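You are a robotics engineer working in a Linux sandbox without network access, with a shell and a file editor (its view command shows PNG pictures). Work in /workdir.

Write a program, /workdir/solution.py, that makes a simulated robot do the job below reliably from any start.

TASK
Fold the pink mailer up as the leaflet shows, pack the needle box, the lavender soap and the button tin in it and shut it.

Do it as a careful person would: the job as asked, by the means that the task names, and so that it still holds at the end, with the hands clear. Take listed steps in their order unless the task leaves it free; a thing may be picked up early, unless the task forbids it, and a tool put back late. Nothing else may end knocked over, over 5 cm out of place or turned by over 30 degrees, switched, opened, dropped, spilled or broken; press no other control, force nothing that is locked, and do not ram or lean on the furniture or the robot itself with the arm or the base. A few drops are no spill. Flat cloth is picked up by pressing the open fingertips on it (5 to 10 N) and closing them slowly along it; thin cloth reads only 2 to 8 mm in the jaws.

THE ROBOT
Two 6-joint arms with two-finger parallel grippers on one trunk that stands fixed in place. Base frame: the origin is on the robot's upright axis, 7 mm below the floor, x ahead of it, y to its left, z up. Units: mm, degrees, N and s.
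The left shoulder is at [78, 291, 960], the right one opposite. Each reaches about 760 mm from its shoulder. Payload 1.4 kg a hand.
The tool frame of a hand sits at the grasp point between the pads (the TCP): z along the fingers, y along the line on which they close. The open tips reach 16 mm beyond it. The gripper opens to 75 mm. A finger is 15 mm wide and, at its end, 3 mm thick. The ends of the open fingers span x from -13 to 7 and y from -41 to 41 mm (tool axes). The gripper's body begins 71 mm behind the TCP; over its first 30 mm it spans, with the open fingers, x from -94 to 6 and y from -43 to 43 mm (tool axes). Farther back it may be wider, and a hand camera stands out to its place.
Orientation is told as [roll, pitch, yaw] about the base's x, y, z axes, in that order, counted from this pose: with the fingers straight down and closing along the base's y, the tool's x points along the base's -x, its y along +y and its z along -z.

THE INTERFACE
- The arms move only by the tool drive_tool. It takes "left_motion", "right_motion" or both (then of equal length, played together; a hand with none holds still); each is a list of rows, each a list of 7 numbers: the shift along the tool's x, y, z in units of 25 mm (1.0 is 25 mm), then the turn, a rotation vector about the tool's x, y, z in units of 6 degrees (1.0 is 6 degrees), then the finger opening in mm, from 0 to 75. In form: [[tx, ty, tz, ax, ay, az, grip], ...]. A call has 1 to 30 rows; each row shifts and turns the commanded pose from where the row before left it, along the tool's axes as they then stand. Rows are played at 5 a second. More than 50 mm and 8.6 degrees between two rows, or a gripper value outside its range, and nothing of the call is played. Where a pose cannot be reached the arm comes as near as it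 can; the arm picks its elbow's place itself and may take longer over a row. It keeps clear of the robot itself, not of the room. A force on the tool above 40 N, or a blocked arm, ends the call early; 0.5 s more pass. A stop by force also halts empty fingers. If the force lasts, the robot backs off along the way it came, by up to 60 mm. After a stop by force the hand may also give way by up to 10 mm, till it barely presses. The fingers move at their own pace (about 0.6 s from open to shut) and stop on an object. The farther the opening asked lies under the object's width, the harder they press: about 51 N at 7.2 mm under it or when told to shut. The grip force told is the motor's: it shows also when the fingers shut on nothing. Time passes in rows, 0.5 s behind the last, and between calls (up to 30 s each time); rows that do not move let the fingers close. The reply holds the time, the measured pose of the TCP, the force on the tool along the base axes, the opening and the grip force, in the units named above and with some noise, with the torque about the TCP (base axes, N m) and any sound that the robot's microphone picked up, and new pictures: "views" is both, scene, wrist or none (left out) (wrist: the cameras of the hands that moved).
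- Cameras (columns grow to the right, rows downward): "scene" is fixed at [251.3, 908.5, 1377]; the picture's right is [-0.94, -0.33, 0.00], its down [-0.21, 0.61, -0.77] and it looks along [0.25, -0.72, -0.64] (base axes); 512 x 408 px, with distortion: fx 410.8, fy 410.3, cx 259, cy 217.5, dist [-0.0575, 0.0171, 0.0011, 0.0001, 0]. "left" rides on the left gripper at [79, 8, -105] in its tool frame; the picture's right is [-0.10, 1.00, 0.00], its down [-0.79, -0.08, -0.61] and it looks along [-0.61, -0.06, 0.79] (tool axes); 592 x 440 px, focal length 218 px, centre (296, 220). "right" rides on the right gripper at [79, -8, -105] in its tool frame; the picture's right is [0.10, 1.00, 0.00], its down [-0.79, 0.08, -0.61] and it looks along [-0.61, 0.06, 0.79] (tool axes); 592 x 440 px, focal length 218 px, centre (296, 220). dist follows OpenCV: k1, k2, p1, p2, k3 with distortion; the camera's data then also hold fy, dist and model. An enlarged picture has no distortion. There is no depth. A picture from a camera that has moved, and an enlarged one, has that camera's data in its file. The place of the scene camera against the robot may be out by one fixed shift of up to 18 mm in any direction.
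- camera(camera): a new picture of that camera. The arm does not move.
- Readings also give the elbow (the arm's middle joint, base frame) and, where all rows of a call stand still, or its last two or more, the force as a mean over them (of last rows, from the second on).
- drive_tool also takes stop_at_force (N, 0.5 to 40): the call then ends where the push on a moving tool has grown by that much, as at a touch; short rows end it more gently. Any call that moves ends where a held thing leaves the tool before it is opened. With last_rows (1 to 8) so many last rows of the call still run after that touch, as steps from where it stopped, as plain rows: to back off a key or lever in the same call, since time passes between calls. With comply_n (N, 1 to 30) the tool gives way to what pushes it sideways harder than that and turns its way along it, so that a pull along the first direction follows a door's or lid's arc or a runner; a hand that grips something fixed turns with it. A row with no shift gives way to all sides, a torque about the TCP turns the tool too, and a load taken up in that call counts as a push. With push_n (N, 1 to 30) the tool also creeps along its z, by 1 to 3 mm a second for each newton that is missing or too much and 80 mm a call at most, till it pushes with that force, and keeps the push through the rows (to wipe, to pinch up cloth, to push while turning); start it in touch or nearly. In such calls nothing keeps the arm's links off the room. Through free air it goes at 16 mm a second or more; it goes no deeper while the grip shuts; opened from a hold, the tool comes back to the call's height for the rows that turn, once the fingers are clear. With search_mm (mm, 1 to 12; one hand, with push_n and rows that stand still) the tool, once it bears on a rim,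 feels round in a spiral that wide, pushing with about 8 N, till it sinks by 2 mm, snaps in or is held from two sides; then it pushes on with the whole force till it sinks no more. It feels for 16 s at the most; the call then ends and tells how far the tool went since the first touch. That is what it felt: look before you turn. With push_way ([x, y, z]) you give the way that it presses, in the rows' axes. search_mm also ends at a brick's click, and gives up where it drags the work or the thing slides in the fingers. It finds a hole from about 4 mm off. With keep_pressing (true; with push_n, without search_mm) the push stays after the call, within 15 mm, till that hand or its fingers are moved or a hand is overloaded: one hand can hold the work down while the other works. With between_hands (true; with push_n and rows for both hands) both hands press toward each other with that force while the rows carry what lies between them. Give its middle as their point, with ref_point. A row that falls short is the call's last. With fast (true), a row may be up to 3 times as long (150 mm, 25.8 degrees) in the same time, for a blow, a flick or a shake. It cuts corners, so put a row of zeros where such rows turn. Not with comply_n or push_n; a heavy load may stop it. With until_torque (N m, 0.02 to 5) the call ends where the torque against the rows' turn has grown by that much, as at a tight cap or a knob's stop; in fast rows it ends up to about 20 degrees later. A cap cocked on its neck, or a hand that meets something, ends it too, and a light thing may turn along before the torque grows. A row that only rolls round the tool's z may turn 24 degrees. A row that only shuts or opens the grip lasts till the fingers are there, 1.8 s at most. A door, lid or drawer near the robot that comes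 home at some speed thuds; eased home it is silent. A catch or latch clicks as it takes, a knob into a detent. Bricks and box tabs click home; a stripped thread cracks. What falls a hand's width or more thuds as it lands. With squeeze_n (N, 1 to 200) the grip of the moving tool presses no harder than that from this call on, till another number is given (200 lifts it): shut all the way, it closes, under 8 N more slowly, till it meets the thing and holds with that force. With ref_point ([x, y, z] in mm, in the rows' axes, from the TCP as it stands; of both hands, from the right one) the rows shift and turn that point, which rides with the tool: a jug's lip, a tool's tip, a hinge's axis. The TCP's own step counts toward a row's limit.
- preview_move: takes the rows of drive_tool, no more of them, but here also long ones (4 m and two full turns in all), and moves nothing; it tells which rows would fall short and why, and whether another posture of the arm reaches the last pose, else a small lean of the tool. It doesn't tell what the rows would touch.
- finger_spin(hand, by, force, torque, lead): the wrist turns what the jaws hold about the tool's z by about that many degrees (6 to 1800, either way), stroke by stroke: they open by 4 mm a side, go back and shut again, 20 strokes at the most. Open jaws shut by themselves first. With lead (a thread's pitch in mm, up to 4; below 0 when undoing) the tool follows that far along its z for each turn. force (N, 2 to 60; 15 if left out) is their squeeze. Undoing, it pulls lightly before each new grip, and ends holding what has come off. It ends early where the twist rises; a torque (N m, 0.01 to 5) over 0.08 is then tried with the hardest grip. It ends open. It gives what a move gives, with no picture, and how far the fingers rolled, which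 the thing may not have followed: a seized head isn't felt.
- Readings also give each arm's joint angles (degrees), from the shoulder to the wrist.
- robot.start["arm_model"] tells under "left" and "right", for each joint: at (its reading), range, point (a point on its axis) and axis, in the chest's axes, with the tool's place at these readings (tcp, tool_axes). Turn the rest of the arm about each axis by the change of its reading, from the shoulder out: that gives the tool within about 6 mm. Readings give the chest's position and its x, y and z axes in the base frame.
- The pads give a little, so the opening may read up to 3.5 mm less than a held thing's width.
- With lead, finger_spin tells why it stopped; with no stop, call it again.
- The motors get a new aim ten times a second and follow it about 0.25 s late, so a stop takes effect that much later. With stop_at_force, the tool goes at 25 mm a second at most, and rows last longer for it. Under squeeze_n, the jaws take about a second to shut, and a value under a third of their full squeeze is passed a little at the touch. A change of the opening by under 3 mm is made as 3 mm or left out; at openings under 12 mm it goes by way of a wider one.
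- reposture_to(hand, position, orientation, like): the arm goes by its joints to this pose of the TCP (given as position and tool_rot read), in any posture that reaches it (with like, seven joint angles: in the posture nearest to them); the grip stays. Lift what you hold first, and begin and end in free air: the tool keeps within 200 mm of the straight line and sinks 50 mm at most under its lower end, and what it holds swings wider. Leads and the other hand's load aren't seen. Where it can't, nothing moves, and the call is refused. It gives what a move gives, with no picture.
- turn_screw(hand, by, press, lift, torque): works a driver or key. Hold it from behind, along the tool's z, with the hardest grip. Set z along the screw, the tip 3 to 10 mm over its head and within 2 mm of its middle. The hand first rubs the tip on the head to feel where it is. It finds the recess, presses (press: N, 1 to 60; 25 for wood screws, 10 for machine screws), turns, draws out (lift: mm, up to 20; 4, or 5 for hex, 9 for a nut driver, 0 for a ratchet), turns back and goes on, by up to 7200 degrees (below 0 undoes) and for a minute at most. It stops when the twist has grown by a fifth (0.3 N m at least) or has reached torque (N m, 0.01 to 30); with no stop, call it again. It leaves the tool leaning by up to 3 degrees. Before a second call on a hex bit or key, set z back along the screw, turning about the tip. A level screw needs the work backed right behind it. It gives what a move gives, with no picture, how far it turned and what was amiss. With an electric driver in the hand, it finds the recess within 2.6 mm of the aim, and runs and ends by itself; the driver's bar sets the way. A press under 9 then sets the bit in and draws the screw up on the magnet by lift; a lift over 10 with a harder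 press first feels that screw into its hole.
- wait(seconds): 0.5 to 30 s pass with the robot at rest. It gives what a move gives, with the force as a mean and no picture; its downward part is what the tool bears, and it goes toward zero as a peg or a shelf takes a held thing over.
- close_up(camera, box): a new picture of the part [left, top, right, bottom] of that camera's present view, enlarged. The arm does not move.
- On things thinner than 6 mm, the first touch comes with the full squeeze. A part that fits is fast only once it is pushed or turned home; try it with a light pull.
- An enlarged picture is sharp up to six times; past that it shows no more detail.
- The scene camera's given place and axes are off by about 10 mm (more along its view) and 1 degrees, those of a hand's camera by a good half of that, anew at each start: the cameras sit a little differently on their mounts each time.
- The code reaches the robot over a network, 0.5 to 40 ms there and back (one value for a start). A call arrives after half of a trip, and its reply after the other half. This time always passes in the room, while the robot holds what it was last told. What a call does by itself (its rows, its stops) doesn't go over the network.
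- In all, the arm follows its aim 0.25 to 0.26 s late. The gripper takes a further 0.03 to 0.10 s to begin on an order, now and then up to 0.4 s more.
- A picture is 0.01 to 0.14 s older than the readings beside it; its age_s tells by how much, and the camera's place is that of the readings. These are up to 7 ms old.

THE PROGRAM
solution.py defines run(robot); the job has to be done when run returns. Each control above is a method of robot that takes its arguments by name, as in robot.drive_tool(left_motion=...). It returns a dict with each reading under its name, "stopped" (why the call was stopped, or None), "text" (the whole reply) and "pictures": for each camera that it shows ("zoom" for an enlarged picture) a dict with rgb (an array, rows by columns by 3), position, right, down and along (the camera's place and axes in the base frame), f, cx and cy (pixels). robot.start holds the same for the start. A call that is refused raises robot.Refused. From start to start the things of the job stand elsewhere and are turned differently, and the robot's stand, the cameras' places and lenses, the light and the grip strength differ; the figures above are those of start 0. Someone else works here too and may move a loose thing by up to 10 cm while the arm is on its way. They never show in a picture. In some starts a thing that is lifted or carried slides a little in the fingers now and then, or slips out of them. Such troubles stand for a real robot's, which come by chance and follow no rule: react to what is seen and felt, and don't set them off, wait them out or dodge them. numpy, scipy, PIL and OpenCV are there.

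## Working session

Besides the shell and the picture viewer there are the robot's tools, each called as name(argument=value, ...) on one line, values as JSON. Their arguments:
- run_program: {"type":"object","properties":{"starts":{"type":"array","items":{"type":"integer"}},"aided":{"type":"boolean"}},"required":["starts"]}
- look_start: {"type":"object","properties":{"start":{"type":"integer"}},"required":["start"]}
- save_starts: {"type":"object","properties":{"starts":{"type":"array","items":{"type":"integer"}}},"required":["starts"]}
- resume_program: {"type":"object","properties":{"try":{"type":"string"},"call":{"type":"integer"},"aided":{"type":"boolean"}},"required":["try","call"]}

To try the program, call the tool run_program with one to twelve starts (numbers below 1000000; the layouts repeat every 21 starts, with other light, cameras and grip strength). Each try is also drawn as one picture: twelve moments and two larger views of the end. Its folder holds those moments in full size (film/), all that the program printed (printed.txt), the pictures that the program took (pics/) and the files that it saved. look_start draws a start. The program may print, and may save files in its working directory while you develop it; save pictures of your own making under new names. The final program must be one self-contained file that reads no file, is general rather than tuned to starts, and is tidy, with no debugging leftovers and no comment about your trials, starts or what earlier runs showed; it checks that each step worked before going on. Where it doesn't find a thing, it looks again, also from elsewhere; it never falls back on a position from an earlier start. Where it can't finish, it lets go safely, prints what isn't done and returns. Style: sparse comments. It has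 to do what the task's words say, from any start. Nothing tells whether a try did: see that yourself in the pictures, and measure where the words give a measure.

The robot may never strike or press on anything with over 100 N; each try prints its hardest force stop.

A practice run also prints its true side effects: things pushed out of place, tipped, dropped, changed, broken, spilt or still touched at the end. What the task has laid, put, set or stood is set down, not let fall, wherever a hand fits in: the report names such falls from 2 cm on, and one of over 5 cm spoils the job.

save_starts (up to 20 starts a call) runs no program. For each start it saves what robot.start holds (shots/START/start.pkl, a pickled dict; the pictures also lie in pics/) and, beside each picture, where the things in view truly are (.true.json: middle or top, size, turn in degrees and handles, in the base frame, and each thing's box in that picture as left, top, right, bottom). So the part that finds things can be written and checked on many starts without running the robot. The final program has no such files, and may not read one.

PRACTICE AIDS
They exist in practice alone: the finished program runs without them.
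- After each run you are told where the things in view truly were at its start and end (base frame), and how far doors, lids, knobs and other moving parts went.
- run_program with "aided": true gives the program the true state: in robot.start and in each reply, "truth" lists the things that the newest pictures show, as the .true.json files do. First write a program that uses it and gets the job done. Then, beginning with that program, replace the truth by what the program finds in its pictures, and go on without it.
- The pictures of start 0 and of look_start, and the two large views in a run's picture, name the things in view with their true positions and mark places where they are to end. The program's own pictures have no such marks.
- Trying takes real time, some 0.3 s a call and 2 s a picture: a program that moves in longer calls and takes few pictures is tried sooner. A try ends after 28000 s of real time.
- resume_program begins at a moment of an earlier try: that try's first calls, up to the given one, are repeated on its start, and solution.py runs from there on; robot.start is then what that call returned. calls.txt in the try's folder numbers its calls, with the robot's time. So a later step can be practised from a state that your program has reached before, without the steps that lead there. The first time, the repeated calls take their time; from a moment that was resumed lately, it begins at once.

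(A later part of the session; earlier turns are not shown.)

```bash
cd /workdir && sed -n 440,450p runs/094_start9/calls.txt | cut -c1-300; cat exp/sim.py exp/lays.py exp/feas.py; cat /tmp/walk_all.txt
```

```text
440 1178.3 s camera
441 1178.3 s camera
442 1178.3 s close_up
443 1191.1 s drive_tool
444 1199.2 s drive_tool
445 1201.8 s drive_tool
446 1204.3 s drive_tool
447 1205.0 s reposture_to
448 1209.2 s drive_tool
449 1213.3 s drive_tool
450 1213.3 s camera
# kinematic walk through the job from a saved state (no physics)
exec(open('/workdir/exp/tv.py').read().split("if __name__")[0])
DRY=True
class Fake:
    class Refused(Exception): pass
    def __init__(s):
        s.start=pickle.load(open('/workdir/shots/19/start.pkl','rb'));s.r=dict(s.start);s.t=0;s.P={}
    def drive_tool(s,**k):
        for h in s.P:
            for row in k.get(h+'_motion',[]):
                p,R=s.P[h];s.P[h]=[p+R@np.array(row[:3])*25,R@turn(np.array(row[3:6])*6)];s.r[h+'_width']=row[6]
            s.r[h+'_position']=s.P[h][0];s.r[h+'_tool_rot']=Rotation.from_matrix(s.P[h][1]@DOWN).as_euler('xyz',degrees=True)
        s.t+=.5+.2*len(k.get('left_motion') or k.get('right_motion'));s.r['t']=s.t
        return dict(s.r)
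Rig.view=lambda *a,**k:None
locate=outline_of=lambda *a:True
Job.carry=lambda H,arm,thing,p:(setattr(arm,'load',50),H.approach(arm,dict(p,grip=0)),setattr(arm,'load',0))
follow=lambda v,s,w:(s[0],1)
Hands.see=lambda *a:1
def adopt(rig):
    for a in rig.arms: rig.robot.robot.P[a.side]=[a.command[0]-a.command[1]@TIP,a.command[1]]
def fake_job(path):
    H=resume(Fake(),path);adopt(H.rig);return H
STEPS=[('start_lid',),('start_front',),('fold_front',),('raise_back',),('fold_back',),*[('fold_ear',w,s) for s in(1,-1) for w in('front','back')],('start_side',1),('start_side',-1),
  *[(n,s) for s in(1,-1) for n in('raise_side','roll_side')],('pack',0),('pack',1),('pack',2),('fold_tuck',),*[(n,s) for s in(1,-1) for n in('start_wing','fold_wing')],('raise_lid',),('tuck_in',),('press_lid',)]
def why(H,strokes,holds=()):
    for i,pts in enumerate(strokes):
        for arm in H.rig.arms: print('  ',i,arm.side,[round(min(H.planner.stroke(arm,pts[:k+1])[0],99)) for k in range(len(pts))],[round(min(H.planner.stroke(arm,[p])[0],99)) for p in pts])
    for arm in H.rig.arms: print('   holds',arm.side,[round(min(H.planner.stroke(arm,[p])[0],99)) for p in holds])
_prep=Hands.prepare
def _prepare(H,recipe,*a):
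    H.recipe=recipe;return _prep(H,recipe,*a)
Hands.prepare=_prepare
def options(H,pts,arm,every=1):
    for p in pts:
        ax=p['options'][::every];at=p['at'](ax) if callable(p['at']) else np.tile(p['at'],(len(ax),1));q,sl=arm.joints_for(at,ax);g=p.get('grip',0)
        lack=H.planner.crowding(arm,q,g,[p['shape']],[],p.get('touch',()));w=p['wish'](ax)
        print(''.join(' ' if c>25 else 'x' if s<3.5 else '#' if l>9 else str(int(max(l,0))) for s,l,c in zip(sl,lack,w)))
Arm.tip=property(lambda a:a.aim[0])
exec(open('/workdir/exp/feas.py').read())
def layout(n):
    f=Fake();f.start=pickle.load(open(f'/workdir/shots/{n}/start.pkl','rb'));rig=Rig(Spy(f));T=truth_of(n);P=f.start['pictures']
    V=[View(P['scene'],rig)]+[View(P[a.side],rig,a) for a in rig.arms];t=T['pink mailer'];m=Mailer([*t['centre'],(t['yaw']-90)%360-270,0]+[0]*16);th=things_to_pack();tb=Table(V,m,th)
    k=next(x for x in th if x.name in T);i=th.index(k);by=T[k.name]['yaw']-(4,-5,0)[i];c=vec(*T[k.name]['centre'])-heading(by+90)*(0,95,-95)[i]
    for x,o,w in zip(th,(0,95,-95),(4,-5,0)): x.middle=c+heading(by+90)*o;x.yaw=by+w
    g=table_grid(c[2],4);tb.low=box_distance((g-c)@turn(Z*by),0,vec(65,145,9));tb.tall=4*ndimage.distance_transform_edt(~((tb.tall<=0)&(g[...,0]>650)&(g[...,0]+g[...,1]*.6>620)&(g[...,1]<560)&(tb.low>80)))
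    for a in rig.arms: a.aim=a.command=chain(a.side,PARKED[a.side])[:2];a.q=PARKED[a.side]
    adopt(rig);return Job(rig,m,tb)
exec(open('/workdir/exp/sim.py').read())
class Done(Exception): pass
def bare_table(z):
    t=Table.__new__(Table);t.height=z-1.4;t.things=[];t.low=t.tall=np.full((250,400),500.);t.offset=150;t.inward=X;return t
def job_at(pose,folds={},z=742):
    return Job(Rig(Spy(Fake())),Mailer([pose[0],pose[1],z,pose[2],0]+[0]*len(CREASES)).folded(folds),bare_table(z))
def recipe_of(H,step,*a):
    def p(r,*_): raise Done(r)
    H.prepare=p
    try: getattr(H,step)(*a)
    except Done as d: del H.prepare;return d.args[0]
_G={}
def _one(p):
    H=_G['H'];pl=H.plan(*_G['r'](H.mailer.moved(*p)));return '.' if not pl.path else ('0123456789' if pl.arm.side=='left' else 'abcdefghij')[int(pl.cost//10)]
def fmap(step,folds,*a,xs=(340,380,420),ys=(0,80,160,240,320),ws=range(-15,-151,-15),r=None):
    H=_G['H']=job_at((400,0,-90),folds);_G['r']=r or recipe_of(H,step,*a);print(step,a,'yaw',list(ws),'x',xs)
    with multiprocessing.get_context('fork').Pool(2) as P:
        for y in ys: print(f'{y:4}','|'.join(''.join(P.map(_one,[(x,y,w) for w in ws],1)) for x in xs),flush=True)
WALLS={'front':80,'back':74,'lid':-37}
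TRAY={'front':89,'back':89,'lid':-38,**{(k,s):90 for s in(-1,1) for k in('front ear','back ear','outer','top','inner')}}
def worst(H,arm,p):
    b=balls(arm.side,p['q'],p.get('grip',0));out=[]
    for n in NAMES:
        g=p['shape'].distance(b,[k for k in NAMES if k!=n]);l=BALL_ROOM+BALL_RADIUS-g
        if n in p.get('touch',()): l=np.where(BULKY,l-8,-9)
        if l.max()>1: i=l.argmax();out.append(f'{short(n)}:{l.max():.0f}@{HAND[i,:3] if i<len(HAND) else i}')
    l=BALL_ROOM+BALL_RADIUS-(b[:,2]-H.table.height+2)
    return out+[f'table:{l.max():.0f}']*int(l.max()>1)+[f'plate:{jostling(b,[]):.0f}']*int(jostling(b,[])>1)
def explain(H,pts,arm):
    c,path=H.planner.stroke(arm,pts,limit=200);print(arm.side,round(min(c,999)))
    g=0
    for p in path or []: g=p.setdefault('grip',g);m=p['shape'];print('  ',m.local(p['at']).round(),'z',p['axes'][:,2]@m.axes,'x',p['axes'][:,0]@m.axes,p['q'].round(),*worst(H,arm,p))
```

```bash
cd /workdir && cat > exp/meet.py <<'E'
exec(open('/workdir/exp/lays.py').read())
import io
def gaps(P):
    B={s:balls(s,solve(s,p+R@TIP,R)[0],20) for s,(p,R) in P.items()}
    D=distance.cdist(B['left'],B['right'])-BALL_RADIUS[:,None]-BALL_RADIUS;i,j=np.unravel_index(D.argmin(),D.shape)
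    pl={s:box_distance(b,*PLATE)-BALL_RADIUS for s,b in B.items()};s=min(pl,key=lambda s:pl[s].min())
    return D[i,j],i,j,pl[s].min(),s[0],pl[s].argmin(),B[s][pl[s].argmin()].round()
_d=Fake.drive_tool
def drive(s,**k):
    n=len(k.get('left_motion') or k.get('right_motion'));out=[]
    for i in range(n):
        r=_d(s,**{h:v[i:i+1] for h,v in k.items() if 'motion' in h});out.append(gaps(s.P))
    a=min(range(n),key=lambda i:out[i][0]);b=min(range(n),key=lambda i:out[i][3])
    print('\n call',[h[0] for h in k if 'motion' in h],n,'arm row',a+1,'%.0f %d %d'%out[a][:3],'plate row',b+1,'%.0f %s %d %s'%out[b][3:],[round(o[0]) for o in out] if out[a][0]<15 else '',[round(o[3]) for o in out] if out[b][3]<12 else '',end=' ');return r
Fake.drive_tool=drive
H=fake_job(sys.argv[1]);exec(sys.argv[2])
E
export OMP_NUM_THREADS=1; python3 exp/meet.py 094_start9/442 'H.open_side(1)'; echo; python3 exp/meet.py 094_start11/109 'H.start_front()'; cat /tmp/walk_all.txt
```

```text
plan 4 right 
 call ['l'] 24 arm row 17 129 67 24 plate row 24 56 l 65 [254. 205. 813.]   
 call ['r'] 17 arm row 17 7 67 56 plate row 16 51 r 74 [ 120. -248.  988.] [151, 151, 151, 151, 134, 123, 113, 104, 96, 89, 80, 67, 55, 38, 22, 7, 7]  
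 call ['r'] 6 arm row 1 28 67 56 plate row 1 56 l 65 [254. 205. 813.]   
 call ['r'] 5 arm row 1 101 67 56 plate row 1 56 l 65 [254. 205. 813.]   
 call ['r'] 7 arm row 1 149 67 56 plate row 1 56 l 65 [254. 205. 813.]   
 call ['r'] 1 arm row 1 207 67 53 plate row 1 56 l 65 [254. 205. 813.]   
 call ['r'] 13 arm row 13 138 67 56 plate row 1 56 l 65 [254. 205. 813.]   
 call ['l'] 5 arm row 4 100 67 53 plate row 1 65 r 74 [ 122. -266. 1002.]   
 call ['r'] 13 arm row 1 127 67 53 plate row 1 69 r 74 [ 120. -270. 1006.]   
 call ['l'] 15 arm row 1 173 48 24 plate row 1 80 l 74 [ 108.  278. 1017.]   
plan 9 right 
 call ['r'] 16 arm row 1 253 0 24 plate row 1 84 r 74 [  99. -279. 1021.]   
 call ['l'] 29 arm row 29 484 68 77 plate row 23 15 l 48 [212. 220. 839.]   
 call ['r'] 30 arm row 30 251 50 65 plate row 1 16 l 48 [193. 223. 822.]   
 call ['r'] 3 arm row 3 217 50 65 plate row 1 16 l 48 [193. 223. 822.]   
 call ['r'] 2 arm row 2 211 50 65 plate row 1 16 l 48 [193. 223. 822.]   
 call ['r'] 4 arm row 4 211 67 65 plate row 1 16 l 48 [193. 223. 822.]   
 call ['r'] 4 arm row 4 187 73 65 plate row 1 16 l 48 [193. 223. 822.]   
 call ['r'] 4 arm row 4 149 72 65 plate row 1 16 l 48 [193. 223. 822.]   
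 call ['r'] 4 arm row 4 101 71 65 plate row 1 16 l 48 [193. 223. 822.]   
 call ['r'] 14 arm row 1 101 71 65 plate row 1 16 l 48 [193. 223. 822.]   
 call ['r'] 22 arm row 1 102 71 65 plate row 1 16 l 48 [193. 223. 822.]   
 call ['l'] 5 arm row 4 244 50 65 plate row 1 18 l 48 [203. 222. 824.]   
 call ['l'] 21 arm row 1 249 50 65 plate row 1 31 l 48 [230. 215. 860.]   
 call ['r'] 16 arm row 13 220 0 24 plate row 3 67 r 65 [275. -92. 880.]   
```

```bash
cd /workdir && export OMP_NUM_THREADS=1; python3 exp/meet.py 094_start9/442 '
print([a.offsets for a in H.rig.arms],[a.sag for a in H.rig.arms])
r=recipe_of(H,"open_side",1);pl=H.plan(*r(H.mailer));L,R=H.rig.arms
def g(ql,qr):
    D=distance.cdist(balls("left",ql,20),balls("right",qr,20))-BALL_RADIUS[:,None]-BALL_RADIUS;return D.min().round(),np.unravel_index(D.argmin(),D.shape)
h=pl.hold[0];p=pl.path[0];ql=leaning("left",h["q"],h["push"])
print(g(h["q"],p["q"]),g(ql,p["q"]),g(ql-L.offsets,p["q"]-R.offsets))
';  python3 exp/meet.py 094_start11/109 'print([a.offsets for a in H.rig.arms])'; python3 exp/meet.py 094_start14/34 'print([a.offsets for a in H.rig.arms]);H.shift(vec(365,230,-20))'; cat /tmp/walk_all.txt
```

```text
[array([-1.2, -0.2, -0.1, -2.1,  0.7,  0.3]), array([-2.5,  0.3,  0.4,  2.3,  1.3,  3.4])] [array([-0. , -0. , -0.2,  0. , -0. ,  0. ]), array([ 0.1, -0.2,  0.2, -0.2,  0. , -0. ])]
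(np.float64(18.0), (np.int64(48), np.int64(44))) (np.float64(26.0), (np.int64(67), np.int64(56))) (np.float64(15.0), (np.int64(67), np.int64(56)))
[array([-0.4, -0.5, -0.1, -3.1, -0.5,  1.9]), array([-1.2,  0.2,  0.1, -1. ,  0.2, -1. ])]
[array([0.8, 0.1, 0.5, 2.5, 0.5, 2.4]), array([-0.2,  0.4,  0.7,  1.9,  0.5, -0.6])]
   shift [283. 286. -43.] 20 left

 call ['l'] 18 arm row 1 536 77 77 plate row 17 74 l 74 [ 102.  346. 1011.]   
 call ['l'] 20 arm row 18 563 74 74 plate row 18 13 l 64 [204. 438. 878.]   
 call ['l'] 3 arm row 1 563 74 74 plate row 1 13 l 64 [204. 438. 878.]   
 call ['l'] 5 arm row 5 558 74 74 plate row 1 18 l 59 [156. 455. 839.]   
 call ['r'] 24 arm row 21 178 74 65 plate row 1 33 l 59 [169. 472. 867.]   
 call ['l'] 25 arm row 22 164 74 65 plate row 1 33 l 59 [169. 472. 872.]   
```

```bash
cd /workdir; ps aux | grep walk | head -4; cat /tmp/walk_all.txt; grep -n "jostling\|sweep(\|\.body(\|leaning(" src/*.py exp/{dbg,sim,feas,lays,walk,smoke}.py | cut -c1-150
```

```text
agent    16185  0.0  0.0   4320  2636 ?        S    10:29   0:00 grep walk
src/45_plan.py:48:def leaning(side, q, push):
src/45_plan.py:53:def sweep(arm, path):
src/45_plan.py:57:        for q in point['q'], leaning(arm.side, point['q'], point.get('push', 0 * Z)):
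src/45_plan.py:63:def jostling(points, others):
src/45_plan.py:98:        return np.maximum((np.maximum(BALL_ROOM, least) + BALL_RADIUS - gaps).max(-1), jostling(points, others))
src/45_plan.py:107:            command = leaning(arm.side, q[fair], point['push'])
src/45_plan.py:108:            lack[fair] = np.maximum(lack[fair], jostling(balls(arm.side, command, grip), others))
src/45_plan.py:156:        ends, others = np.array([solve(arm.side, *arm.aim)[0], goal]), self.body(self.rig.other(arm))
src/60_work.py:52:        if jostling(np.array(sweep(arm, path)), self.planner.body(other)).max() > -10:
src/60_work.py:80:        path = self.best_hold(arm, [hold], (), self.planner.body(self.rig.other(arm)), 90)[1]
src/60_work.py:95:                more, hold = self.best_hold(other, holds, shapes, sweep(arm, path), best.cost - least)
src/60_work.py:101:                    cost, beside = stroke(arm, points, sweep(other, hold), best.cost - more)
src/60_work.py:227:            others = self.planner.body(self.rig.other(arm))
exp/feas.py:29:    return out+[f'table:{l.max():.0f}']*int(l.max()>1)+[f'plate:{jostling(b,[]):.0f}']*int(jostling(b,[])>1)
```

```bash
cd /workdir && pkill -f walk.py; cat exp/ed.py; cat > /tmp/e.py <<'E'
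exec(open('/workdir/exp/ed.py').read())
P='src/45_plan.py'
between(P,'def leaning(','def entry(','''def leaning(arm, q, push):
    """The posture to command for a push."""
    return q - arm.offsets + np.degrees(torques(arm.side, q, push) / STIFFNESS) * (1 + GEAR_LOSS)


def bodies(arm, q, grip, push=0 * Z):
    """An arm's balls as they truly lie and as they are commanded: the robot keeps these, too, clear of itself."""
    return balls(arm.side, np.array([q, leaning(arm, q, push)]), grip)


def sweep(arm, path):
    """The arm's bodies along a path, with and without its pushes."""
    stances, commands = [], []
    for point in (point for point in path if 'alone' not in point):
        for push in 0 * Z, point.get('push', 0 * Z):
            command = leaning(arm, point['q'], push)
            if not commands or span(np.array(commands), command).min() > 4:
                commands.append(command)
                stances.append(bodies(arm, point['q'], point.get('grip', 20), push))
    return stances


def standing(arm):
    return sweep(arm, [dict(q=solve(arm.side, *arm.aim)[0], grip=arm.grip, push=arm.push)])


def jostling(own, others):
    """By how many mm an arm's bodies are too near to the robot's plate or to the other arm's."""
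    own, radius, lacks = own[..., COARSE, :], BALL_RADIUS[COARSE], []
    for kind, room in enumerate((11, 19)):
        gaps = box_distance(own[kind], *PLATE) - 2 * kind
        for other in others:
            apart = distance.cdist(other[kind, COARSE], own[kind].reshape(-1, 3)) - radius[:, None]
            gaps = np.minimum(gaps, apart.min(0).reshape(gaps.shape))
        lacks.append((room + radius - gaps).max(-1))
    return np.maximum(*lacks) * 1.5


''')
sub(P,'''        self.chance = np.random.default_rng(0)

    def body(self, arm):
        return [balls(arm.side, solve(arm.side, *pose)[0], arm.grip) for pose in (arm.aim, arm.command)]

    def crowding(self, arm, q, grip, shapes, others, touch=(), least=0):
        """By how many mm each posture lacks the room it wants."""
        points = balls(arm.side, q, grip)
''','''        self.chance, self.caution = np.random.default_rng(0), 0

    def crowding(self, arm, q, grip, shapes, others, touch=(), least=0, push=0 * Z):
        """By how many mm each posture lacks the room it wants."""
        points, _ = own = bodies(arm, q, grip, push)
''')
sub(P,'jostling(points, others))\n','jostling(own, others) + self.caution)\n')
between(P,"        lack = self.crowding(arm, q + arm.offsets","    def stroke(",'''        push = point.get('push', 0 * Z)
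        lack = self.crowding(arm, q, grip, shapes, others, point.get('touch', ()), point.get('room', 0), push)
        command = leaning(arm, q, push)
        over = np.maximum(np.maximum(JOINT_LOW - command, command - JOINT_HIGH) + 2, 0).sum(1)
        return (span(command + arm.offsets, q) / 8) ** 2 + over ** 2 + np.maximum(lack, 0) ** 2 / 2

''')
sub(P,"            q, slack = arm.joints_for(at, axes)\n","            q, slack = arm.joints_for(at, axes)\n            q += arm.offsets\n")
sub(P,"(at, axes, q + arm.offsets, cost, before)","(at, axes, q, cost, before)")
sub(P,"self.body(self.rig.other(arm))","standing(self.rig.other(arm))")
W='src/60_work.py'
sub(W,"jostling(np.array(sweep(arm, path)), self.planner.body(other))","jostling(np.stack(sweep(arm, path), 1), standing(other))")
sub(W,"(), self.planner.body(self.rig.other(arm)), 90)","(), standing(self.rig.other(arm)), 90)")
sub(W,"""            others = self.planner.body(self.rig.other(arm))
            path = self.planner.stroke(arm, [watching(self.mailer, arm, target, slant)], others)[1]""","""            path = self.planner.stroke(arm, [watching(self.mailer, arm, target, slant)], standing(self.rig.other(arm)))[1]""")
sub(W,"(len(BALL_RADIUS), 1))","(2, len(BALL_RADIUS), 1))")
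E
python3 /tmp/e.py; sed -n 48,125p src/45_plan.py
```

```text
def sub(path,a,b):
    s=open(path).read();assert s.count(a)==1,(path,a,s.count(a));open(path,'w').write(s.replace(a,b))
def between(path,a,b,new):
    s=open(path).read();i=s.index(a);j=s.index(b,i) if b else len(s);open(path,'w').write(s[:i]+new+s[j:])
def leaning(arm, q, push):
    """The posture to command for a push."""
    return q - arm.offsets + np.degrees(torques(arm.side, q, push) / STIFFNESS) * (1 + GEAR_LOSS)


def bodies(arm, q, grip, push=0 * Z):
    """An arm's balls as they truly lie and as they are commanded: the robot keeps these, too, clear of itself."""
    return balls(arm.side, np.array([q, leaning(arm, q, push)]), grip)


def sweep(arm, path):
    """The arm's bodies along a path, with and without its pushes."""
    stances, commands = [], []
    for point in (point for point in path if 'alone' not in point):
        for push in 0 * Z, point.get('push', 0 * Z):
            command = leaning(arm, point['q'], push)
            if not commands or span(np.array(commands), command).min() > 4:
                commands.append(command)
                stances.append(bodies(arm, point['q'], point.get('grip', 20), push))
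    return stances


def standing(arm):
    return sweep(arm, [dict(q=solve(arm.side, *arm.aim)[0], grip=arm.grip, push=arm.push)])


def jostling(own, others):
    """By how many mm an arm's bodies are too near to the robot's plate or to the other arm's."""
    own, radius, lacks = own[..., COARSE, :], BALL_RADIUS[COARSE], []
    for kind, room in enumerate((11, 19)):
        gaps = box_distance(own[kind], *PLATE) - 2 * kind
        for other in others:
            apart = distance.cdist(other[kind, COARSE], own[kind].reshape(-1, 3)) - radius[:, None]
            gaps = np.minimum(gaps, apart.min(0).reshape(gaps.shape))
        lacks.append((room + radius - gaps).max(-1))
    return np.maximum(*lacks) * 1.5


def entry(hold, axes):
    """The pose from which a hand begins a hold that ends in some attitude."""
    axes = turn(hold.get('askew', 0 * Z)) @ axes
    return hold['first'] - 1.5 * hold.get('grip', 0) * axes[..., 2], axes


class Planner:
    """Finds postures and paths that keep the hands clear of the mailer, the table's things and each other."""

    def __init__(self, rig, table):
        self.rig, self.table = rig, table
        self.chance, self.caution = np.random.default_rng(0), 0

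    def crowding(self, arm, q, grip, shapes, others, touch=(), least=0, push=0 * Z):
        """By how many mm each posture lacks the room it wants."""
        points, _ = own = bodies(arm, q, grip, push)
        gaps = np.minimum(points[..., 2] - self.table.height + 2, self.table.room(points))
        for shape in shapes:
            gaps = np.minimum(gaps, shape.distance(points, touch))
            if touch:
                gaps[..., BULKY] = np.minimum(gaps[..., BULKY], shape.distance(points[..., BULKY, :]) + 8)
        gaps[..., 0] -= arm.load
        return np.maximum((np.maximum(BALL_ROOM, least) + BALL_RADIUS - gaps).max(-1), jostling(own, others) + self.caution)

    def hindrance(self, arm, q, grip, point, others):
        """The cost of some postures at a stroke's point, from the room they lack and from how far they yield."""
        shapes = [] if 'hug' in point else [point['shape'], *point.get('later', ())]
        push = point.get('push', 0 * Z)
        lack = self.crowding(arm, q, grip, shapes, others, point.get('touch', ()), point.get('room', 0), push)
        command = leaning(arm, q, push)
        over = np.maximum(np.maximum(JOINT_LOW - command, command - JOINT_HIGH) + 2, 0).sum(1)
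        return (span(command + arm.offsets, q) / 8) ** 2 + over ** 2 + np.maximum(lack, 0) ** 2 / 2

    def stroke(self, arm, points, others=(), limit=90):
        """Choose the hand's attitude at each point of a stroke; returns its cost and its waypoints.

        A point names at (a place, or a function of the attitudes) and the mailer's shape by then. It may
        name the attitudes allowed (options), a cost of them (wish) and the panels that the fingers may touch.
        """
        layers, grip = [], 0
```

```bash
cd /workdir && cat runs/094_start6/log.txt runs/094_start17/log.txt | cut -c1-200; ls runs/094_start6 runs/094_start6/pics runs/094_start17/pics | tr '\n' ' '; cat src/30_model.py | sed -n '/^class Thing/,$p'
```

```text
   calibrate 0.47 0.83
TROUBLE not all three things are to be seen
   calibrate 0.40 0.83
TROUBLE not all three things are to be seen
   calibrate 0.40 0.82
TROUBLE not all three things are to be seen
Stopped: not all three things are to be seen. Not done: the whole job
DONE
   calibrate 0.95 0.13
TROUBLE the pictures of the mailer do not agree
   calibrate 1.02 0.13
TROUBLE the pictures of the mailer do not agree
   calibrate 1.01 0.13
TROUBLE the pictures of the mailer do not agree
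Stopped: the pictures of the mailer do not agree. Not done: the whole job
DONE
runs/094_start17/pics: 000_left.json 000_left.png 000_right.json 000_right.png 000_scene.json 000_scene.png 001_scene.json 001_scene.png 002_left.json 002_left.png 003_right.json 003_right.png 005_scene.json 005_scene.png 006_scene.json 006_scene.png 008_left.json 008_left.png 011_left.json 011_left.png 013_left.json 013_left.png 016_left.json 016_left.png 023_right.json 023_right.png 027_right.json 027_right.png 030_right.json 030_right.png 034_right.json 034_right.png 037_scene.json 037_scene.png 038_left.json 038_left.png 039_right.json 039_right.png 041_scene.json 041_scene.png 042_scene.json 042_scene.png 044_left.json 044_left.png 047_left.json 047_left.png 051_left.json 051_left.png 054_left.json 054_left.png 059_right.json 059_right.png 063_right.json 063_right.png 065_right.json 065_right.png 069_right.json 069_right.png 072_scene.json 072_scene.png 073_left.json 073_left.png 074_right.json 074_right.png 076_scene.json 076_scene.png 077_scene.json 077_scene.png 079_left.json 079_left.png 082_left.json 082_left.png 086_left.json 086_left.png 088_left.json 088_left.png 093_right.json 093_right.png 097_right.json 097_right.png 099_right.json 099_right.png 103_right.json 103_right.png  runs/094_start6: calls.txt film film.png log.txt pics printed.txt solution.py  runs/094_start6/pics: 000_left.json 000_left.png 000_right.json 000_right.png 000_scene.json 000_scene.png 001_scene.json 001_scene.png 002_left.json 002_left.png 003_right.json 003_right.png 006_scene.json 006_scene.png 007_scene.json 007_scene.png 009_left.json 009_left.png 012_left.json 012_left.png 015_left.json 015_left.png 019_left.json 019_left.png 025_right.json 025_right.png 028_right.json 028_right.png 031_right.json 031_right.png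 034_right.json 034_right.png 039_right.json 039_right.png 042_right.json 042_right.png 045_right.json 045_right.png 049_right.json 049_right.png 053_right.json 053_right.png 056_right.json 056_right.png 060_right.json 060_right.png 064_right.json 064_right.png 067_right.json 067_right.png 071_left.json 071_left.png 073_left.json 073_left.png 076_left.json 076_left.png 078_scene.json 078_scene.png 079_left.json 079_left.png 080_right.json 080_right.png 082_scene.json 082_scene.png 083_scene.json 083_scene.png 085_left.json 085_left.png 088_left.json 088_left.png 090_left.json 090_left.png 094_left.json 094_left.png 098_right.json 098_right.png 100_right.json 100_right.png 104_right.json 104_right.png 106_right.json 106_right.png 110_right.json 110_right.png 112_right.json 112_right.png 116_right.json 116_right.png 119_right.json 119_right.png 123_right.json 123_right.png 125_right.json 125_right.png 129_right.json 129_right.png 132_right.json 132_right.png 135_right.json 135_right.png 138_left.json 138_left.png 141_left.json 141_left.png 143_left.json 143_left.png 145_scene.json 145_scene.png 146_left.json 146_left.png 147_right.json 147_right.png 149_scene.json 149_scene.png 150_scene.json 150_scene.png 152_left.json 152_left.png 154_left.json 154_left.png 156_left.json 156_left.png 160_left.json 160_left.png 163_right.json 163_right.png 165_right.json 165_right.png 169_right.json 169_right.png 171_right.json 171_right.png 175_right.json 175_right.png 177_right.json 177_right.png 180_right.json 180_right.png 184_right.json 184_right.png 187_right.json 187_right.png 189_right.json 189_right.png 193_right.json 193_right.png 196_right.json 196_right.png 198_right.json 198_right.png 202_left.json 202_left.png 204_left.json 204_left.png 206_left.json 206_left.png class Thing:
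    """One of the things to pack: its size, its place in the mailer, its colour and where it was last seen."""

    def __init__(self, name, size, slot, colour):
        self.name, self.size, self.slot, self.colour = name, vec(*size), slot, colour
        self.round = size[0] == size[1]
        self.middle, self.yaw, self.packed = None, 0.0, False
        rim = [heading(angle) for angle in range(0, 360, 15)] if self.round else [X + Y, X - Y, Y - X, -X - Y]
        self.corners = np.vstack([rim + Z, rim - Z]) * self.size / 2

    @property
    def axes(self):
        return turn(Z * self.yaw)

    def distance(self, points):
        spots = (points - self.middle) @ self.axes
        if self.round:
            spots = np.linalg.norm(spots[..., :2], axis=-1, keepdims=True) * X + spots * Z
        return box_distance(spots, 0, self.size / 2)


def things_to_pack():
    def green(pink, warm, bright):
        return (pink < -0.38) & (warm > -0.15) & (bright > 3.1)

    def purple(pink, warm, bright):
        return (pink > 0.3) & (pink - 1.5 * warm > 0.32) & (bright > 3.5)

    def blue(pink, warm, bright):
        return (warm < -0.18) & (abs(pink) < 0.25) & (bright - warm > 3.7)

    return [Thing('needle box', (85, 45, 16), (-55.5, 5), green), Thing('lavender soap', (75, 50, 17), (53, 5), purple),
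            Thing('button tin', (51, 51, 17), (-2.5, 0), blue)]
```

```bash
cd /workdir && cat src/40_vision.py
```

```text
# ---------------------------------------------------------------- seeing

class View:
    """A picture with its camera."""

    def __init__(self, picture, rig, arm=None):
        self.arm, self.rig = arm, rig
        self.rgb = np.asarray(picture['rgb'])
        self.size = vec(self.rgb.shape[1], self.rgb.shape[0])
        self.f = vec(picture['f'], picture.get('fy', picture['f']))
        self.middle = vec(picture['cx'], picture['cy']) - 0.5
        if 'dist' in picture:
            lens = np.array([[self.f[0], 0, self.middle[0]], [0, self.f[1], self.middle[1]], [0, 0, 1]])
            self.rgb = cv2.undistort(self.rgb, lens, np.asarray(picture['dist'], float))
        axes = Rotation.from_matrix(np.array([picture[k] for k in ('right', 'down', 'along')]).T).as_matrix()
        self.told = np.array(picture['position'], float), axes
        self.postures = {each: each.q.copy() for each in rig.arms}
        self.widths = [each.width for each in rig.arms]
        if arm:
            if not hasattr(arm, 'camera'):
                tip, tool = arm.reading
                arm.camera = (self.told[0] - tip) @ tool, tool.T @ axes
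            tool = axes @ arm.camera[1].T
            self.postures[arm] = solve(arm.side, self.told[0] - tool @ arm.camera[0], tool)[0]
        red, green, blue = np.moveaxis(np.log(cv2.GaussianBlur(self.rgb.astype(np.float32), (0, 0), 0.8) + 4), 2, 0)
        self.tones = np.dstack([red + blue - 2 * green, red - blue, red])  # pinkness, warmth, brightness
        self.place()

    def place(self, slip=np.zeros(6)):
        """Work out the camera's true pose; slip is a further small shift and turn of it."""
        if self.arm:
            point, axes, _ = chain(self.arm.side, self.postures[self.arm] + self.arm.offsets)
            self.hand = point + slip[:3], turn(slip[3:]) @ axes
            self.eye = self.hand[0] + self.hand[1] @ (self.arm.camera[0] + self.arm.mount[:3])
            self.axes = self.hand[1] @ turn(self.arm.mount[3:]) @ self.arm.camera[1]
        else:
            mount = self.rig.scene_mount + slip * 0.3
            self.eye, self.axes = self.told[0] + mount[:3], turn(mount[3:]) @ self.told[1]

    def project(self, points):
        seen = (points - self.eye) @ self.axes
        return seen[..., :2] / np.maximum(seen[..., 2:], 1e-3) * self.f + self.middle

    def rays(self, pixels):
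        flat = (np.asarray(pixels, float) - self.middle) / self.f
        return np.concatenate([flat, np.ones(flat.shape[:-1] + (1,))], -1) @ self.axes.T

    def ground(self, pixels, height):
        rays = self.rays(pixels)
        return self.eye + rays * (height - self.eye[2]) / np.minimum(rays[..., 2:], -1e-3)

    def within(self, pixels, margin=2):
        return ((pixels >= margin) & (pixels <= self.size - 1 - margin)).all(-1)

    def sample(self, pixels):
        """The tones at a two-dimensional array of pixels."""
        pixels = np.clip(pixels, -9, 2000).astype(np.float32)
        return cv2.remap(self.tones, pixels[..., 0], pixels[..., 1], cv2.INTER_LINEAR,
                         borderMode=cv2.BORDER_REPLICATE)

    def robot(self):
        """Where the robot's own parts are in the picture."""
        mask = np.zeros(self.rgb.shape[:2], np.uint8)
        for (arm, q), width in zip(self.postures.items(), self.widths):
            own = arm is self.arm
            rims = (balls(arm.side, q + arm.offsets, width)[:, None]
                    + (BALL_RADIUS[:, None, None] + (2 if own else 9)) * (self.axes[:, :2] @ COMPASS[:, ::3]).T)
            for part in np.split(rims, BALL_GROUPS)[:3 if own else None]:
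                part = part[(part - self.eye) @ self.axes[:, 2] > 15]
                if len(part):
                    cv2.fillConvexPoly(mask, cv2.convexHull(self.project(part).astype(np.int32)), 1)
        return mask

    def votes(self):
        """For each pixel, whether it speaks for the mailer (1), against it (-1) or neither."""
        pink, warm, bright = np.moveaxis(self.tones, 2, 0)
        plain = (abs(pink + 0.1) < 0.2) & (warm > -0.1) & (bright > 4.2)
        return (is_pink(self.tones).astype(np.float32) - plain) * (self.robot == 0)

    def clear(self, pixels):
        """Which pixels lie in the picture and are not covered by the robot."""
        columns, rows = np.moveaxis(np.clip(pixels + 0.5, 0, self.size - 1).astype(int), -1, 0)
        return self.within(pixels) & (self.robot[rows, columns] == 0)


def is_pink(tones):
    return (abs(tones[..., 0] - 0.47) < 0.28) & (abs(tones[..., 1] - 0.35) < 0.35) & (tones[..., 2] > 3.8)


def is_wood(tones):
    return (tones[..., 0] < 0.03) & (tones[..., 1] > 0.15) & (tones[..., 2] > 4.4)


def fingertips(view):
    """The pixels of the two open fingers' ends."""
    found = []
    for x, y in view.project(view.hand[0] + (TIP_MARKS - TIP) @ view.hand[1].T).astype(int):
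        patch = view.rgb[y - 30:y + 45, x - 36:x + 36].max(2).astype(np.float32)
        patch = cv2.resize(cv2.GaussianBlur(patch, (0, 0), 0.6), None, fx=4, fy=4, interpolation=cv2.INTER_CUBIC)
        dark, light = np.percentile(patch[-60:], 10), np.median(patch[:150])
        labels = ndimage.label(ndimage.binary_opening(patch < (dark + light) / 2, np.ones((7, 7))))[0]
        if light < dark + 50 or not labels[-1].any():
            return None
        rows, columns = np.nonzero(labels == np.bincount(labels[-1][labels[-1] > 0]).argmax())
        end = rows <= rows.min() + 6
        found.append([(columns[end].mean() + 0.5) / 4 - 0.5 + x - 36, rows.min() / 4 - 0.5 + y - 30])
    return np.array(found)


def visible_rims(view, mailer):
    """The panels' rim points that a picture should show.

    Gives their panels, flat places, pixels, outward normals and px per mm, and whether the pink ends there.
    """
    turns, shifts = mailer.placements()
    creased = abs(turns[:, :, 2] @ turns[:, :, 2].T)[EDGE_PANEL, EDGE_NEIGHBOUR % 255] < 0.9
    turns, shifts = turns[EDGE_PANEL], shifts[EDGE_PANEL]
    points = shifts + np.einsum('nij,nj->ni', turns, EDGE_POINT)
    outward, face, sight = np.einsum('nij,nj->ni', turns, EDGE_OUTWARD), turns[:, :, 2], view.eye - points
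    near, depth = np.sign((sight * face).sum(1, keepdims=True)) * CARD / 2, -sight @ view.axes[:, 2]
    pixels, scale = view.project(points + face * near), view.f[0] / np.maximum(depth, 1)
    normal = near * np.cross(np.cross(face, outward), sight) @ view.axes[:, :2]
    normal /= np.linalg.norm(normal, axis=1, keepdims=True) + 1e-9
    use = np.nonzero((depth > 30) & view.clear(pixels) & (EDGE_CUT | creased))[0]
    use = use[mailer.cast(view.eye, view.rays(pixels[use])) > depth[use] + (face * near)[use] @ view.axes[:, 2] - 1.5]
    beside = pixels[use] + normal[use] * np.maximum(4 * scale[use, None], 3)
    ends = (EDGE_CUT & (CARD * scale * (sight * outward).sum(1) > depth))[use] | np.isinf(mailer.cast(view.eye, view.rays(beside)))
    return EDGE_PANEL[use], (EDGE_POINT + Z * near)[use], pixels[use], normal[use], scale[use], ends


def match_edges(view, mailer, reach):
    """Pair rim points with edges up to reach mm away: panels, flat places, pixels, normals; and the panels of all."""
    panels, flat, pixels, normal, scale, ends = visible_rims(view, mailer)
    if not len(panels):
        return panels, flat, pixels, normal, panels
    span = np.clip(reach * scale, 2, 70)
    steps = np.arange(-int(span.max()) - 3, int(span.max()) + 4)
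    line = pixels[:, None] + normal[:, None] * steps[:, None]
    tones = view.sample(line)
    (pink, _, bright), card = np.moveaxis(tones, 2, 0), is_pink(tones)
    change = np.where(ends[:, None], pink[:, :-2] - pink[:, 2:], abs(bright[:, :-2] - bright[:, 2:]) * (reach < 7))
    before, here, after = change[:, :-2], change[:, 1:-1], change[:, 2:]
    bare = (np.minimum(pink[:, 3:-1], pink[:, 4:]) < 0.22) & (bright[:, 4:] > bright[:, :-4] - 0.6)
    edge = ((here > 0.07) & (here >= before) & (here > after) & card[:, :-4] & view.clear(line)[:, 4:]
            & np.where(ends[:, None], bare, card[:, 4:]))
    away = np.where(edge, abs(steps[2:-2]), np.inf)
    hit = away.min(1) <= span
    best = hit, away.argmin(1)[hit]
    offset = steps[best[1] + 2] + (after - before)[best] / (2 * (2 * here - before - after)[best])
    return panels[hit], flat[hit], pixels[hit] + normal[hit] * offset[:, None], normal[hit], panels


def edge_errors(view, placements, match):
    panel, flat, found, normal, _ = match
    points = placements[1][panel] + np.einsum('nij,nj->ni', placements[0][panel], flat)
    return ((view.project(points) - found) * normal).sum(1) * min(1, 500 / view.f[0])


def improve(errors, values, prior, spread, tolerance):
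    """Robust Gauss-Newton steps on pixel errors, held to a prior; returns the values and their spread."""
    free = np.nonzero(spread)[0]
    base = errors(values)
    slope = np.stack([errors(values + 0.02 * np.eye(len(values))[i]) - base for i in free], 1) / 0.02
    hold, step = np.diag(spread[free] ** -2.0), np.zeros(len(free))
    for _ in range(5):
        weight = 0.25 / (tolerance ** 2 + (base + slope @ step) ** 2)
        normal = slope.T @ (slope * weight[:, None]) + hold
        step = np.linalg.solve(normal, hold @ (prior - values)[free] - slope.T @ (base * weight))
    values, spread = values.copy(), spread.copy()
    values[free] += step
    spread[free] = np.sqrt(np.diag(np.linalg.inv(normal)))
    errors(values)
    return values, spread


def table_grid(height, cell):
    x, y = np.meshgrid(np.arange(0, 1000, cell), np.arange(-750, 850, cell), indexing='ij')
    return np.dstack([x, y, np.full(x.shape, height)]).astype(float)


def find_blank(views, height, cell=8):
    """Search the whole table for the flat blank; returns it and the share of it that was seen."""
    grid = table_grid(height, cell)
    votes = np.zeros(grid.shape[:2], np.float32)
    for view in views:
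        pixels = view.project(grid)
        tones = view.sample(pixels)
        votes += view.within(pixels) * (is_pink(tones).astype(np.float32) - is_wood(tones))
    half = 330 // cell
    votes = np.pad(np.clip(votes, -1, 1), half)
    around = np.dstack(np.meshgrid(*[np.arange(-half, half + 1) * cell] * 2, indexing='ij'))
    best = (-np.inf, None)
    for yaw in range(-270, 90, 3):
        spot = np.clip(around @ turn(Z * yaw)[:2, :2] * 2 + 700, 0, 1399).astype(int)
        shape = CHART[spot[..., 1], spot[..., 0]] < 255
        pattern = 2.0 * shape - ndimage.binary_dilation(shape, iterations=3)
        _, score, _, (j, i) = cv2.minMaxLoc(cv2.matchTemplate(votes, pattern.astype(np.float32), cv2.TM_CCORR))
        if score / abs(pattern).sum() > best[0]:
            best = score / abs(pattern).sum(), Mailer([*grid[i, j], yaw, 0] + [0] * len(CREASES))
    return best[1], best[0]


def calibrate(rig, views, blank):
    """Fit the joints' offsets, the cameras' mounts and the flat blank's place to pictures of the blank."""
    marks = {}
    for arm in rig.arms:
        own = [view for view in views if view.arm is arm]
        seen = [tips for tips in map(fingertips, own) if tips is not None]
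        if not seen:
            raise Trouble(f'the {arm.side} camera does not show its fingertips')
        marks[own[0]] = np.median(seen, 0)

    def apply(values):
        blank.state[:4], rig.scene_mount = values[:4], values[4:10]
        for arm, part in zip(rig.arms, values[10:].reshape(2, 2, 6)):
            arm.offsets, arm.mount = part
        for view in views:
            view.place()

    def errors(values):
        apply(values)
        placements = blank.placements()
        tips = [(view.project(view.hand[0] + (TIP_MARKS - TIP) @ view.hand[1].T) - pixels).ravel()
                for view, pixels in marks.items()]
        return np.concatenate(tips * 150 + [edge_errors(view, placements, match) for view, match in zip(views, matches)])

    prior = np.r_[blank.state[:4], np.zeros(30)]
    spread = np.r_[30, 30, 12, 5, [12] * 3, [1] * 3, ([0.6] * 3 + [1.2] * 2 + [2] + [4] * 3 + [0.5] * 3) * 2] / 3
    values = prior
    for reach in (0, 40, 40, 25, 25, 15, 10, 6, 6):
        matches = [match_edges(view, blank, reach) for view in views] if reach else []
        values = improve(errors, values, prior, spread, max(reach / 5, 1.5))[0]
    return np.median(abs(errors(values)[1200:])), sum(len(m[0]) for m in matches) / sum(len(m[4]) for m in matches)


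# ---------------------------------------------------------------- following the mailer

def cover(views, mailer):
    """The mm2 of pink that a state of the mailer accounts for in some pictures, less those that it wrongly hides."""
    turns, shifts = mailer.placements()
    outlines = [shift + panel[3] @ axes[:, :2].T for panel, axes, shift in zip(PANELS.values(), turns, shifts)]
    corners, ends = np.vstack(outlines), np.cumsum([len(outline) for outline in outlines[:-1]])
    score = -300 * max(mailer.table - 2 - corners[:, 2].min(), 0)
    for view in views:
        mask = np.zeros(view.votes.shape, np.uint8)
        for outline in np.split(np.clip(view.project(corners) * 8, -3e4, 3e4).astype(np.int32), ends):
            cv2.fillPoly(mask, [outline], 1, shift=3)
        score += (cv2.mean(view.votes, mask)[0] * cv2.countNonZero(mask)
                  * (np.linalg.norm(view.eye - mailer.at(0, 0, 50)) / view.f[0]) ** 2)
    return score


def rims(views, mailer):
    """For each panel, how many points of its rim are found in some pictures, and how many are missed."""
    found, missed = np.zeros((2, len(NAMES)))
    for view in views:
        panels, _, pixels, _, due = match_edges(view, mailer, 3)
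        spacing = 4 * view.f[0] / np.linalg.norm(view.eye - mailer.centre)
        np.add.at(found, panels, 1 / np.maximum(1 - distance.cdist(pixels, pixels) / spacing, 0).sum(1))
        missed += np.bincount(due, minlength=len(NAMES)) - np.bincount(panels, minlength=len(NAMES))
    return found, missed


def agreement(views, mailer):
    found, missed = rims(views, mailer)
    return cover(views, mailer) + 25 * found.sum() - 15 * missed.sum()


def slid(views, mailer):
    """The mailer in the nearby pose in which it covers the most pink."""
    for step in 40, 20, 10, 5:
        moves = np.vstack([0 * Z, np.eye(3), -np.eye(3)]) * [step, step, step / 3]
        while best := np.argmax([cover(views, mailer.moved(*mailer.pose + move)) - 30 * step * move.any() for move in moves]):
            mailer = mailer.moved(*mailer.pose + moves[best])
    return mailer


def swung(views, mailer, crease, doubt):
    """The mailer with one crease at the angle that agrees best with some pictures."""
    changes = [change for change in range(-180, 181, 5) if -60 < mailer[crease] + change < 135 or not change]
    shapes = [mailer.folded({crease: mailer[crease] + change}) for change in changes]
    return shapes[np.argmax([agreement(views, shape) - doubt * abs(change) ** 0.5 for shape, change in zip(shapes, changes)])]


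def fitted(views, mailer, spread):
    """The mailer fitted to the rims in some pictures, given how far each crease may be off."""
    size, slips = len(mailer.state), np.ones((len(views), 6))

    def errors(values):
        for i, slip in enumerate(values[size:].reshape(-1, 6)):
            if (slip != slips[i]).any():
                slips[i] = slip
                views[i].place(slip)
        return np.concatenate([[], *[edge_errors(view, placements(*values[:size]), match) for view, match in zip(views, matches)]])

    values = prior = np.r_[mailer.state, np.zeros(slips.size)]
    spread, matches = np.r_[10, 10, 0, 5, 0, spread, ([1.3] * 3 + [0.3] * 3) * len(views)], []
    errors(values)
    for reach in 14, 9, 6, 4, 3:
        matches = [match_edges(view, Mailer(values[:size]), reach) for view in views]
        values = improve(errors, values, prior, spread, max(reach / 5, 0.8))[0]
    return Mailer(values[:size])


def follow(views, shapes, worked):
    """Fit some likely states of the mailer to pictures, taken after work on some creases.

    Returns the best fit and the share of its rims that is found.
    """
    fits = []
    for shape in shapes:
        spread = {crease: 7 if crease in worked else 3 if abs(shape[crease]) > 4 else 0.7 for crease in CREASES}
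        spread.update({('top', side): 1 for side in (-1, 1)} | dict.fromkeys(shape.latched(), 0))
        shape = slid(views, shape)
        for doubted in [], worked, CREASES:
            found, missed = rims(views, shape)
            for crease in (crease for crease in doubted if spread[crease] and 'top' not in crease):
                if doubted is worked or missed[NAMES.index(crease)] > 2 + found[NAMES.index(crease)] / 2:
                    shape = swung(views, shape, crease, 30 if crease in worked else 80)
            shape = fitted(views, shape, list(spread.values()))
        shape = shape.folded(shape.latched())
        fits.append((agreement(views, shape) - 200 * bool(fits), shape, *map(sum, rims(views, shape))))
    _, shape, found, missed = max(fits, key=lambda fit: fit[0])
    return shape, found / (found + missed + 10)
```

```bash
cd /workdir && python3 mont.py v/a.png 3 0.8 runs/094_start6/pics/{001_scene,039_right,045_right,053_right}.png runs/094_start17/pics/{011_left,027_right}.png
```

```text
(no output)
```

View /workdir/v/a.png

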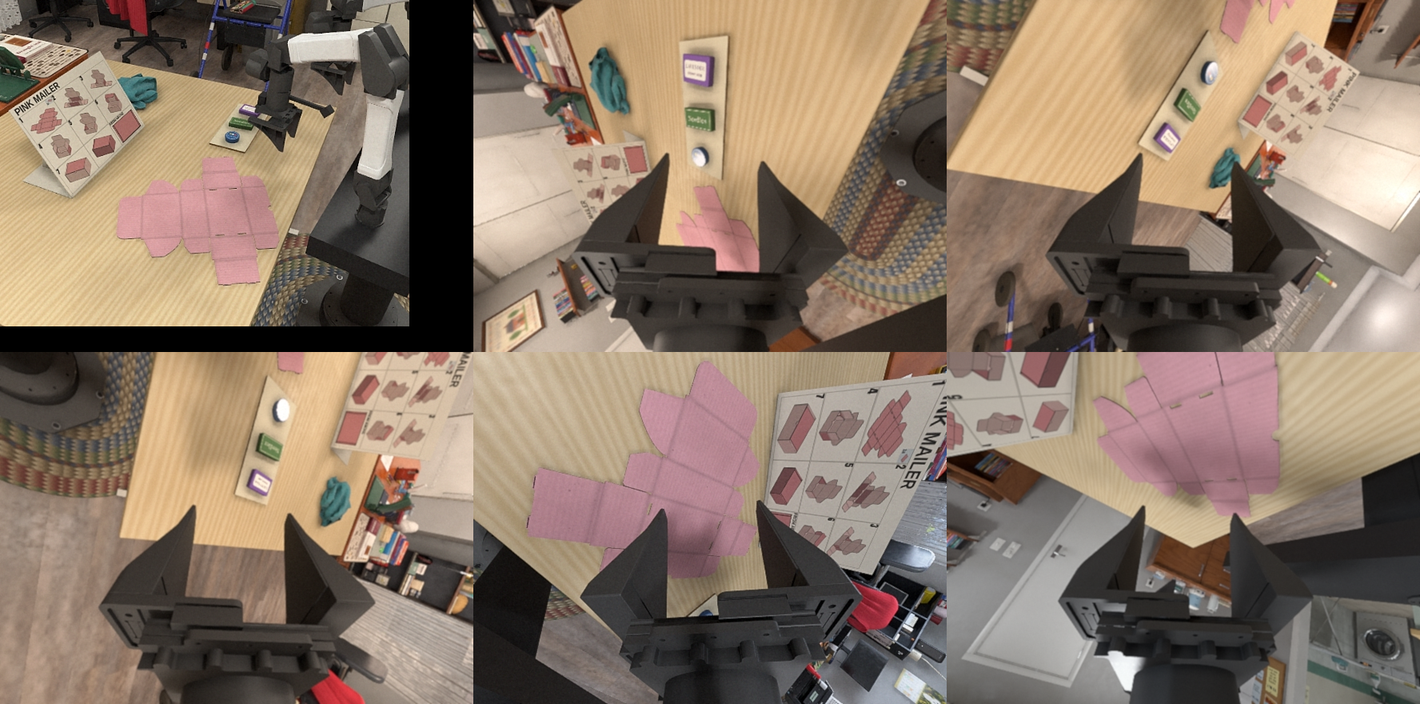

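```bash
cd /workdir && sed -i 's/        self.failures = attempts\[task\]/&/' src/70_job.py && ./build.sh exp/full.py; cat exp/off.py; cat exp/tv.py | head -20; cat > /tmp/t.py <<'E'
exec(open('/workdir/exp/off.py').read())
import pickle
np.set_printoptions(precision=2,suppress=True,linewidth=200)
class R: pass
rows=[]
for n in range(40):
    r=R();r.start=pickle.load(open(f'shots/{n}/start.pkl','rb'));r.Refused=Exception;rig=Rig(r);T=truth_of(n);t=T['pink mailer'];m=Mailer([*t['centre'],t['yaw'],0]+[0]*16)
    g=table_grid(m.table,4);d=m.distance(g);o=[]
    for k,a in(('scene',None),('left',rig.left),('right',rig.right)):
        v=View(r.start['pictures'][k],rig,a);px=v.project(g);tn=v.sample(px);c=v.clear(px)
        A=c&ndimage.binary_erosion(d<2,iterations=6);B=c&(d>25)&(d<70)&(tn[...,2]>4.4)&(tn[...,0]<.1)
        if A.sum()>100 and B.sum()>300:
            a_,b_=np.median(tn[A],0),np.median(tn[B],0);rows.append([n,'slr'.index(k[0]),*a_,*b_])
rows=np.array(rows);print(len(rows))
for nm,x in(('card',rows[:,2:5]),('wood',rows[:,5:]),('diff',rows[:,2:5]-rows[:,5:])): print(nm,'\n',np.percentile(x,[0,5,25,50,75,95,100],axis=0).T)
print(rows[np.isin(rows[:,0],(6,17,12,7))])
E
python3 /tmp/t.py
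```

```text
exec(open('/tmp/l.py').read())
import glob,json
class _R: pass
def offline(run,state='cal',start='*'):
    d=sorted(glob.glob(f'/workdir/runs/{run:03d}_start{start}'))[0]
    r=_R();r.start=pickle.load(open('/workdir/shots/0/start.pkl','rb'));rig=Rig(r)
    return rig,load_state(rig,f'{d}/{state}.state'),d
def truth_of(n):
    T={}
    for f in glob.glob(f'/workdir/shots/{n}/pics/*.true.json'):
        t=json.load(open(f));T.update({x['name']:x for x in (t if isinstance(t,list) else t['things'])})
    return T
def grid(ims,cols,name='/workdir/v/a.png',scale=1):
    h=max(i.shape[0] for i in ims);w=max(i.shape[1] for i in ims);o=np.zeros((h*((len(ims)+cols-1)//cols),w*cols,3),np.uint8)
    for k,i in enumerate(ims): o[k//cols*h:k//cols*h+i.shape[0],k%cols*w:k%cols*w+i.shape[1]]=i if i.ndim==3 else i[...,None]
    cv2.imwrite(name,cv2.resize(o,None,fx=scale,fy=scale,interpolation=cv2.INTER_AREA))
def pic_views(d,rig,cam):
    out=[]
    for f in sorted(glob.glob(f'{d}/pics/*_{cam}.png')):
        p=json.load(open(f[:-4]+'.json'));p['rgb']=cv2.imread(f)[...,::-1].copy();out.append(View(p,rig,getattr(rig,cam,None)));out[-1].name=os.path.basename(f)
    return out
exec(open('/workdir/exp/off.py').read())
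import sys
def table_pic(t,m,more=()):
    im=np.zeros((250,400,3),np.uint8);im[t.inland(table_grid(0,4))>0]=(120,170,200);im[t.low<=0]=(230,240,240);im[t.tall<=0]=(60,60,160);im=cv2.resize(im[::-1,::-1].copy(),None,fx=1,fy=1)
    P=lambda p:np.stack([399-(p[...,1]+750)/4,249-p[...,0]/4],-1).round().astype(np.int32)
    for k,mm in enumerate((m,*more)):
        for (ax,sh),n in zip(zip(*mm.placements()),NAMES): cv2.polylines(im,[P(sh+PANELS[n][3]@ax[:,:2].T)],True,[(200,0,200),(255,0,0),(0,120,0),(0,0,0)][k%4],1)
    for th,c in zip(t.things,((0,150,0),(150,0,150),(200,50,0))):
        if th.middle is not None: cv2.fillConvexPoly(im,cv2.convexHull(P(th.middle+th.corners@th.axes.T)),c)
    return im
if __name__=='__main__':
    ims=[]
    for s in(0,2,4,14):
        rig,more,d=offline(81,start=s);V=load_views(rig,d+'/views.pkl');m=Mailer(more['m']);th=things_to_pack();t0=time.time();t=Table(V,m,th);T=truth_of(s)
        print(s,round(time.time()-t0,1),more['bias'],[(x.middle if x.middle is None or x.name not in T else (x.middle-T[x.name]['centre'],round((x.yaw-T[x.name]['yaw']+90)%180-90))) for x in th]);ims.append(table_pic(t,m))
    grid(ims,2,scale=1.3)
119
card 
 [[-0.04  0.27  0.31  0.33  0.34  0.37  0.39]
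 [ 0.15  0.22  0.27  0.32  0.35  0.4   0.45]
 [ 5.02  5.12  5.25  5.32  5.38  5.48  5.56]]
wood 
 [[-0.21 -0.16 -0.14 -0.12 -0.1  -0.08 -0.05]
 [ 0.14  0.28  0.36  0.4   0.44  0.49  0.56]
 [ 4.95  5.06  5.19  5.29  5.35  5.45  5.55]]
diff 
 [[ 0.06  0.39  0.44  0.45  0.46  0.48  0.49]
 [-0.12 -0.11 -0.1  -0.09 -0.08  0.    0.1 ]
 [-0.07 -0.05 -0.01  0.03  0.08  0.13  0.38]]
[[ 6.    0.    0.31  0.3   5.35 -0.14  0.41  5.37]
 [ 6.    1.    0.32  0.33  5.39 -0.13  0.4   5.45]
 [ 6.    2.    0.34  0.37  5.49 -0.08  0.39  5.46]
 [ 7.    0.    0.34  0.25  5.33 -0.09  0.28  5.31]
 [ 7.    1.    0.34  0.28  5.39 -0.11  0.37  5.36]
 [ 7.    2.    0.33  0.27  5.39 -0.05  0.21  5.34]
 [12.    0.    0.34  0.29  5.41 -0.11  0.38  5.35]
 [12.    1.    0.34  0.25  5.3  -0.1   0.32  5.31]
 [12.    2.    0.34  0.22  5.22 -0.1   0.31  5.18]
 [17.    0.    0.36  0.22  5.37 -0.07  0.3   5.39]
 [17.    1.    0.36  0.21  5.39 -0.08  0.29  5.38]
 [17.    2.    0.14  0.23  5.34 -0.05  0.14  5.24]]
```

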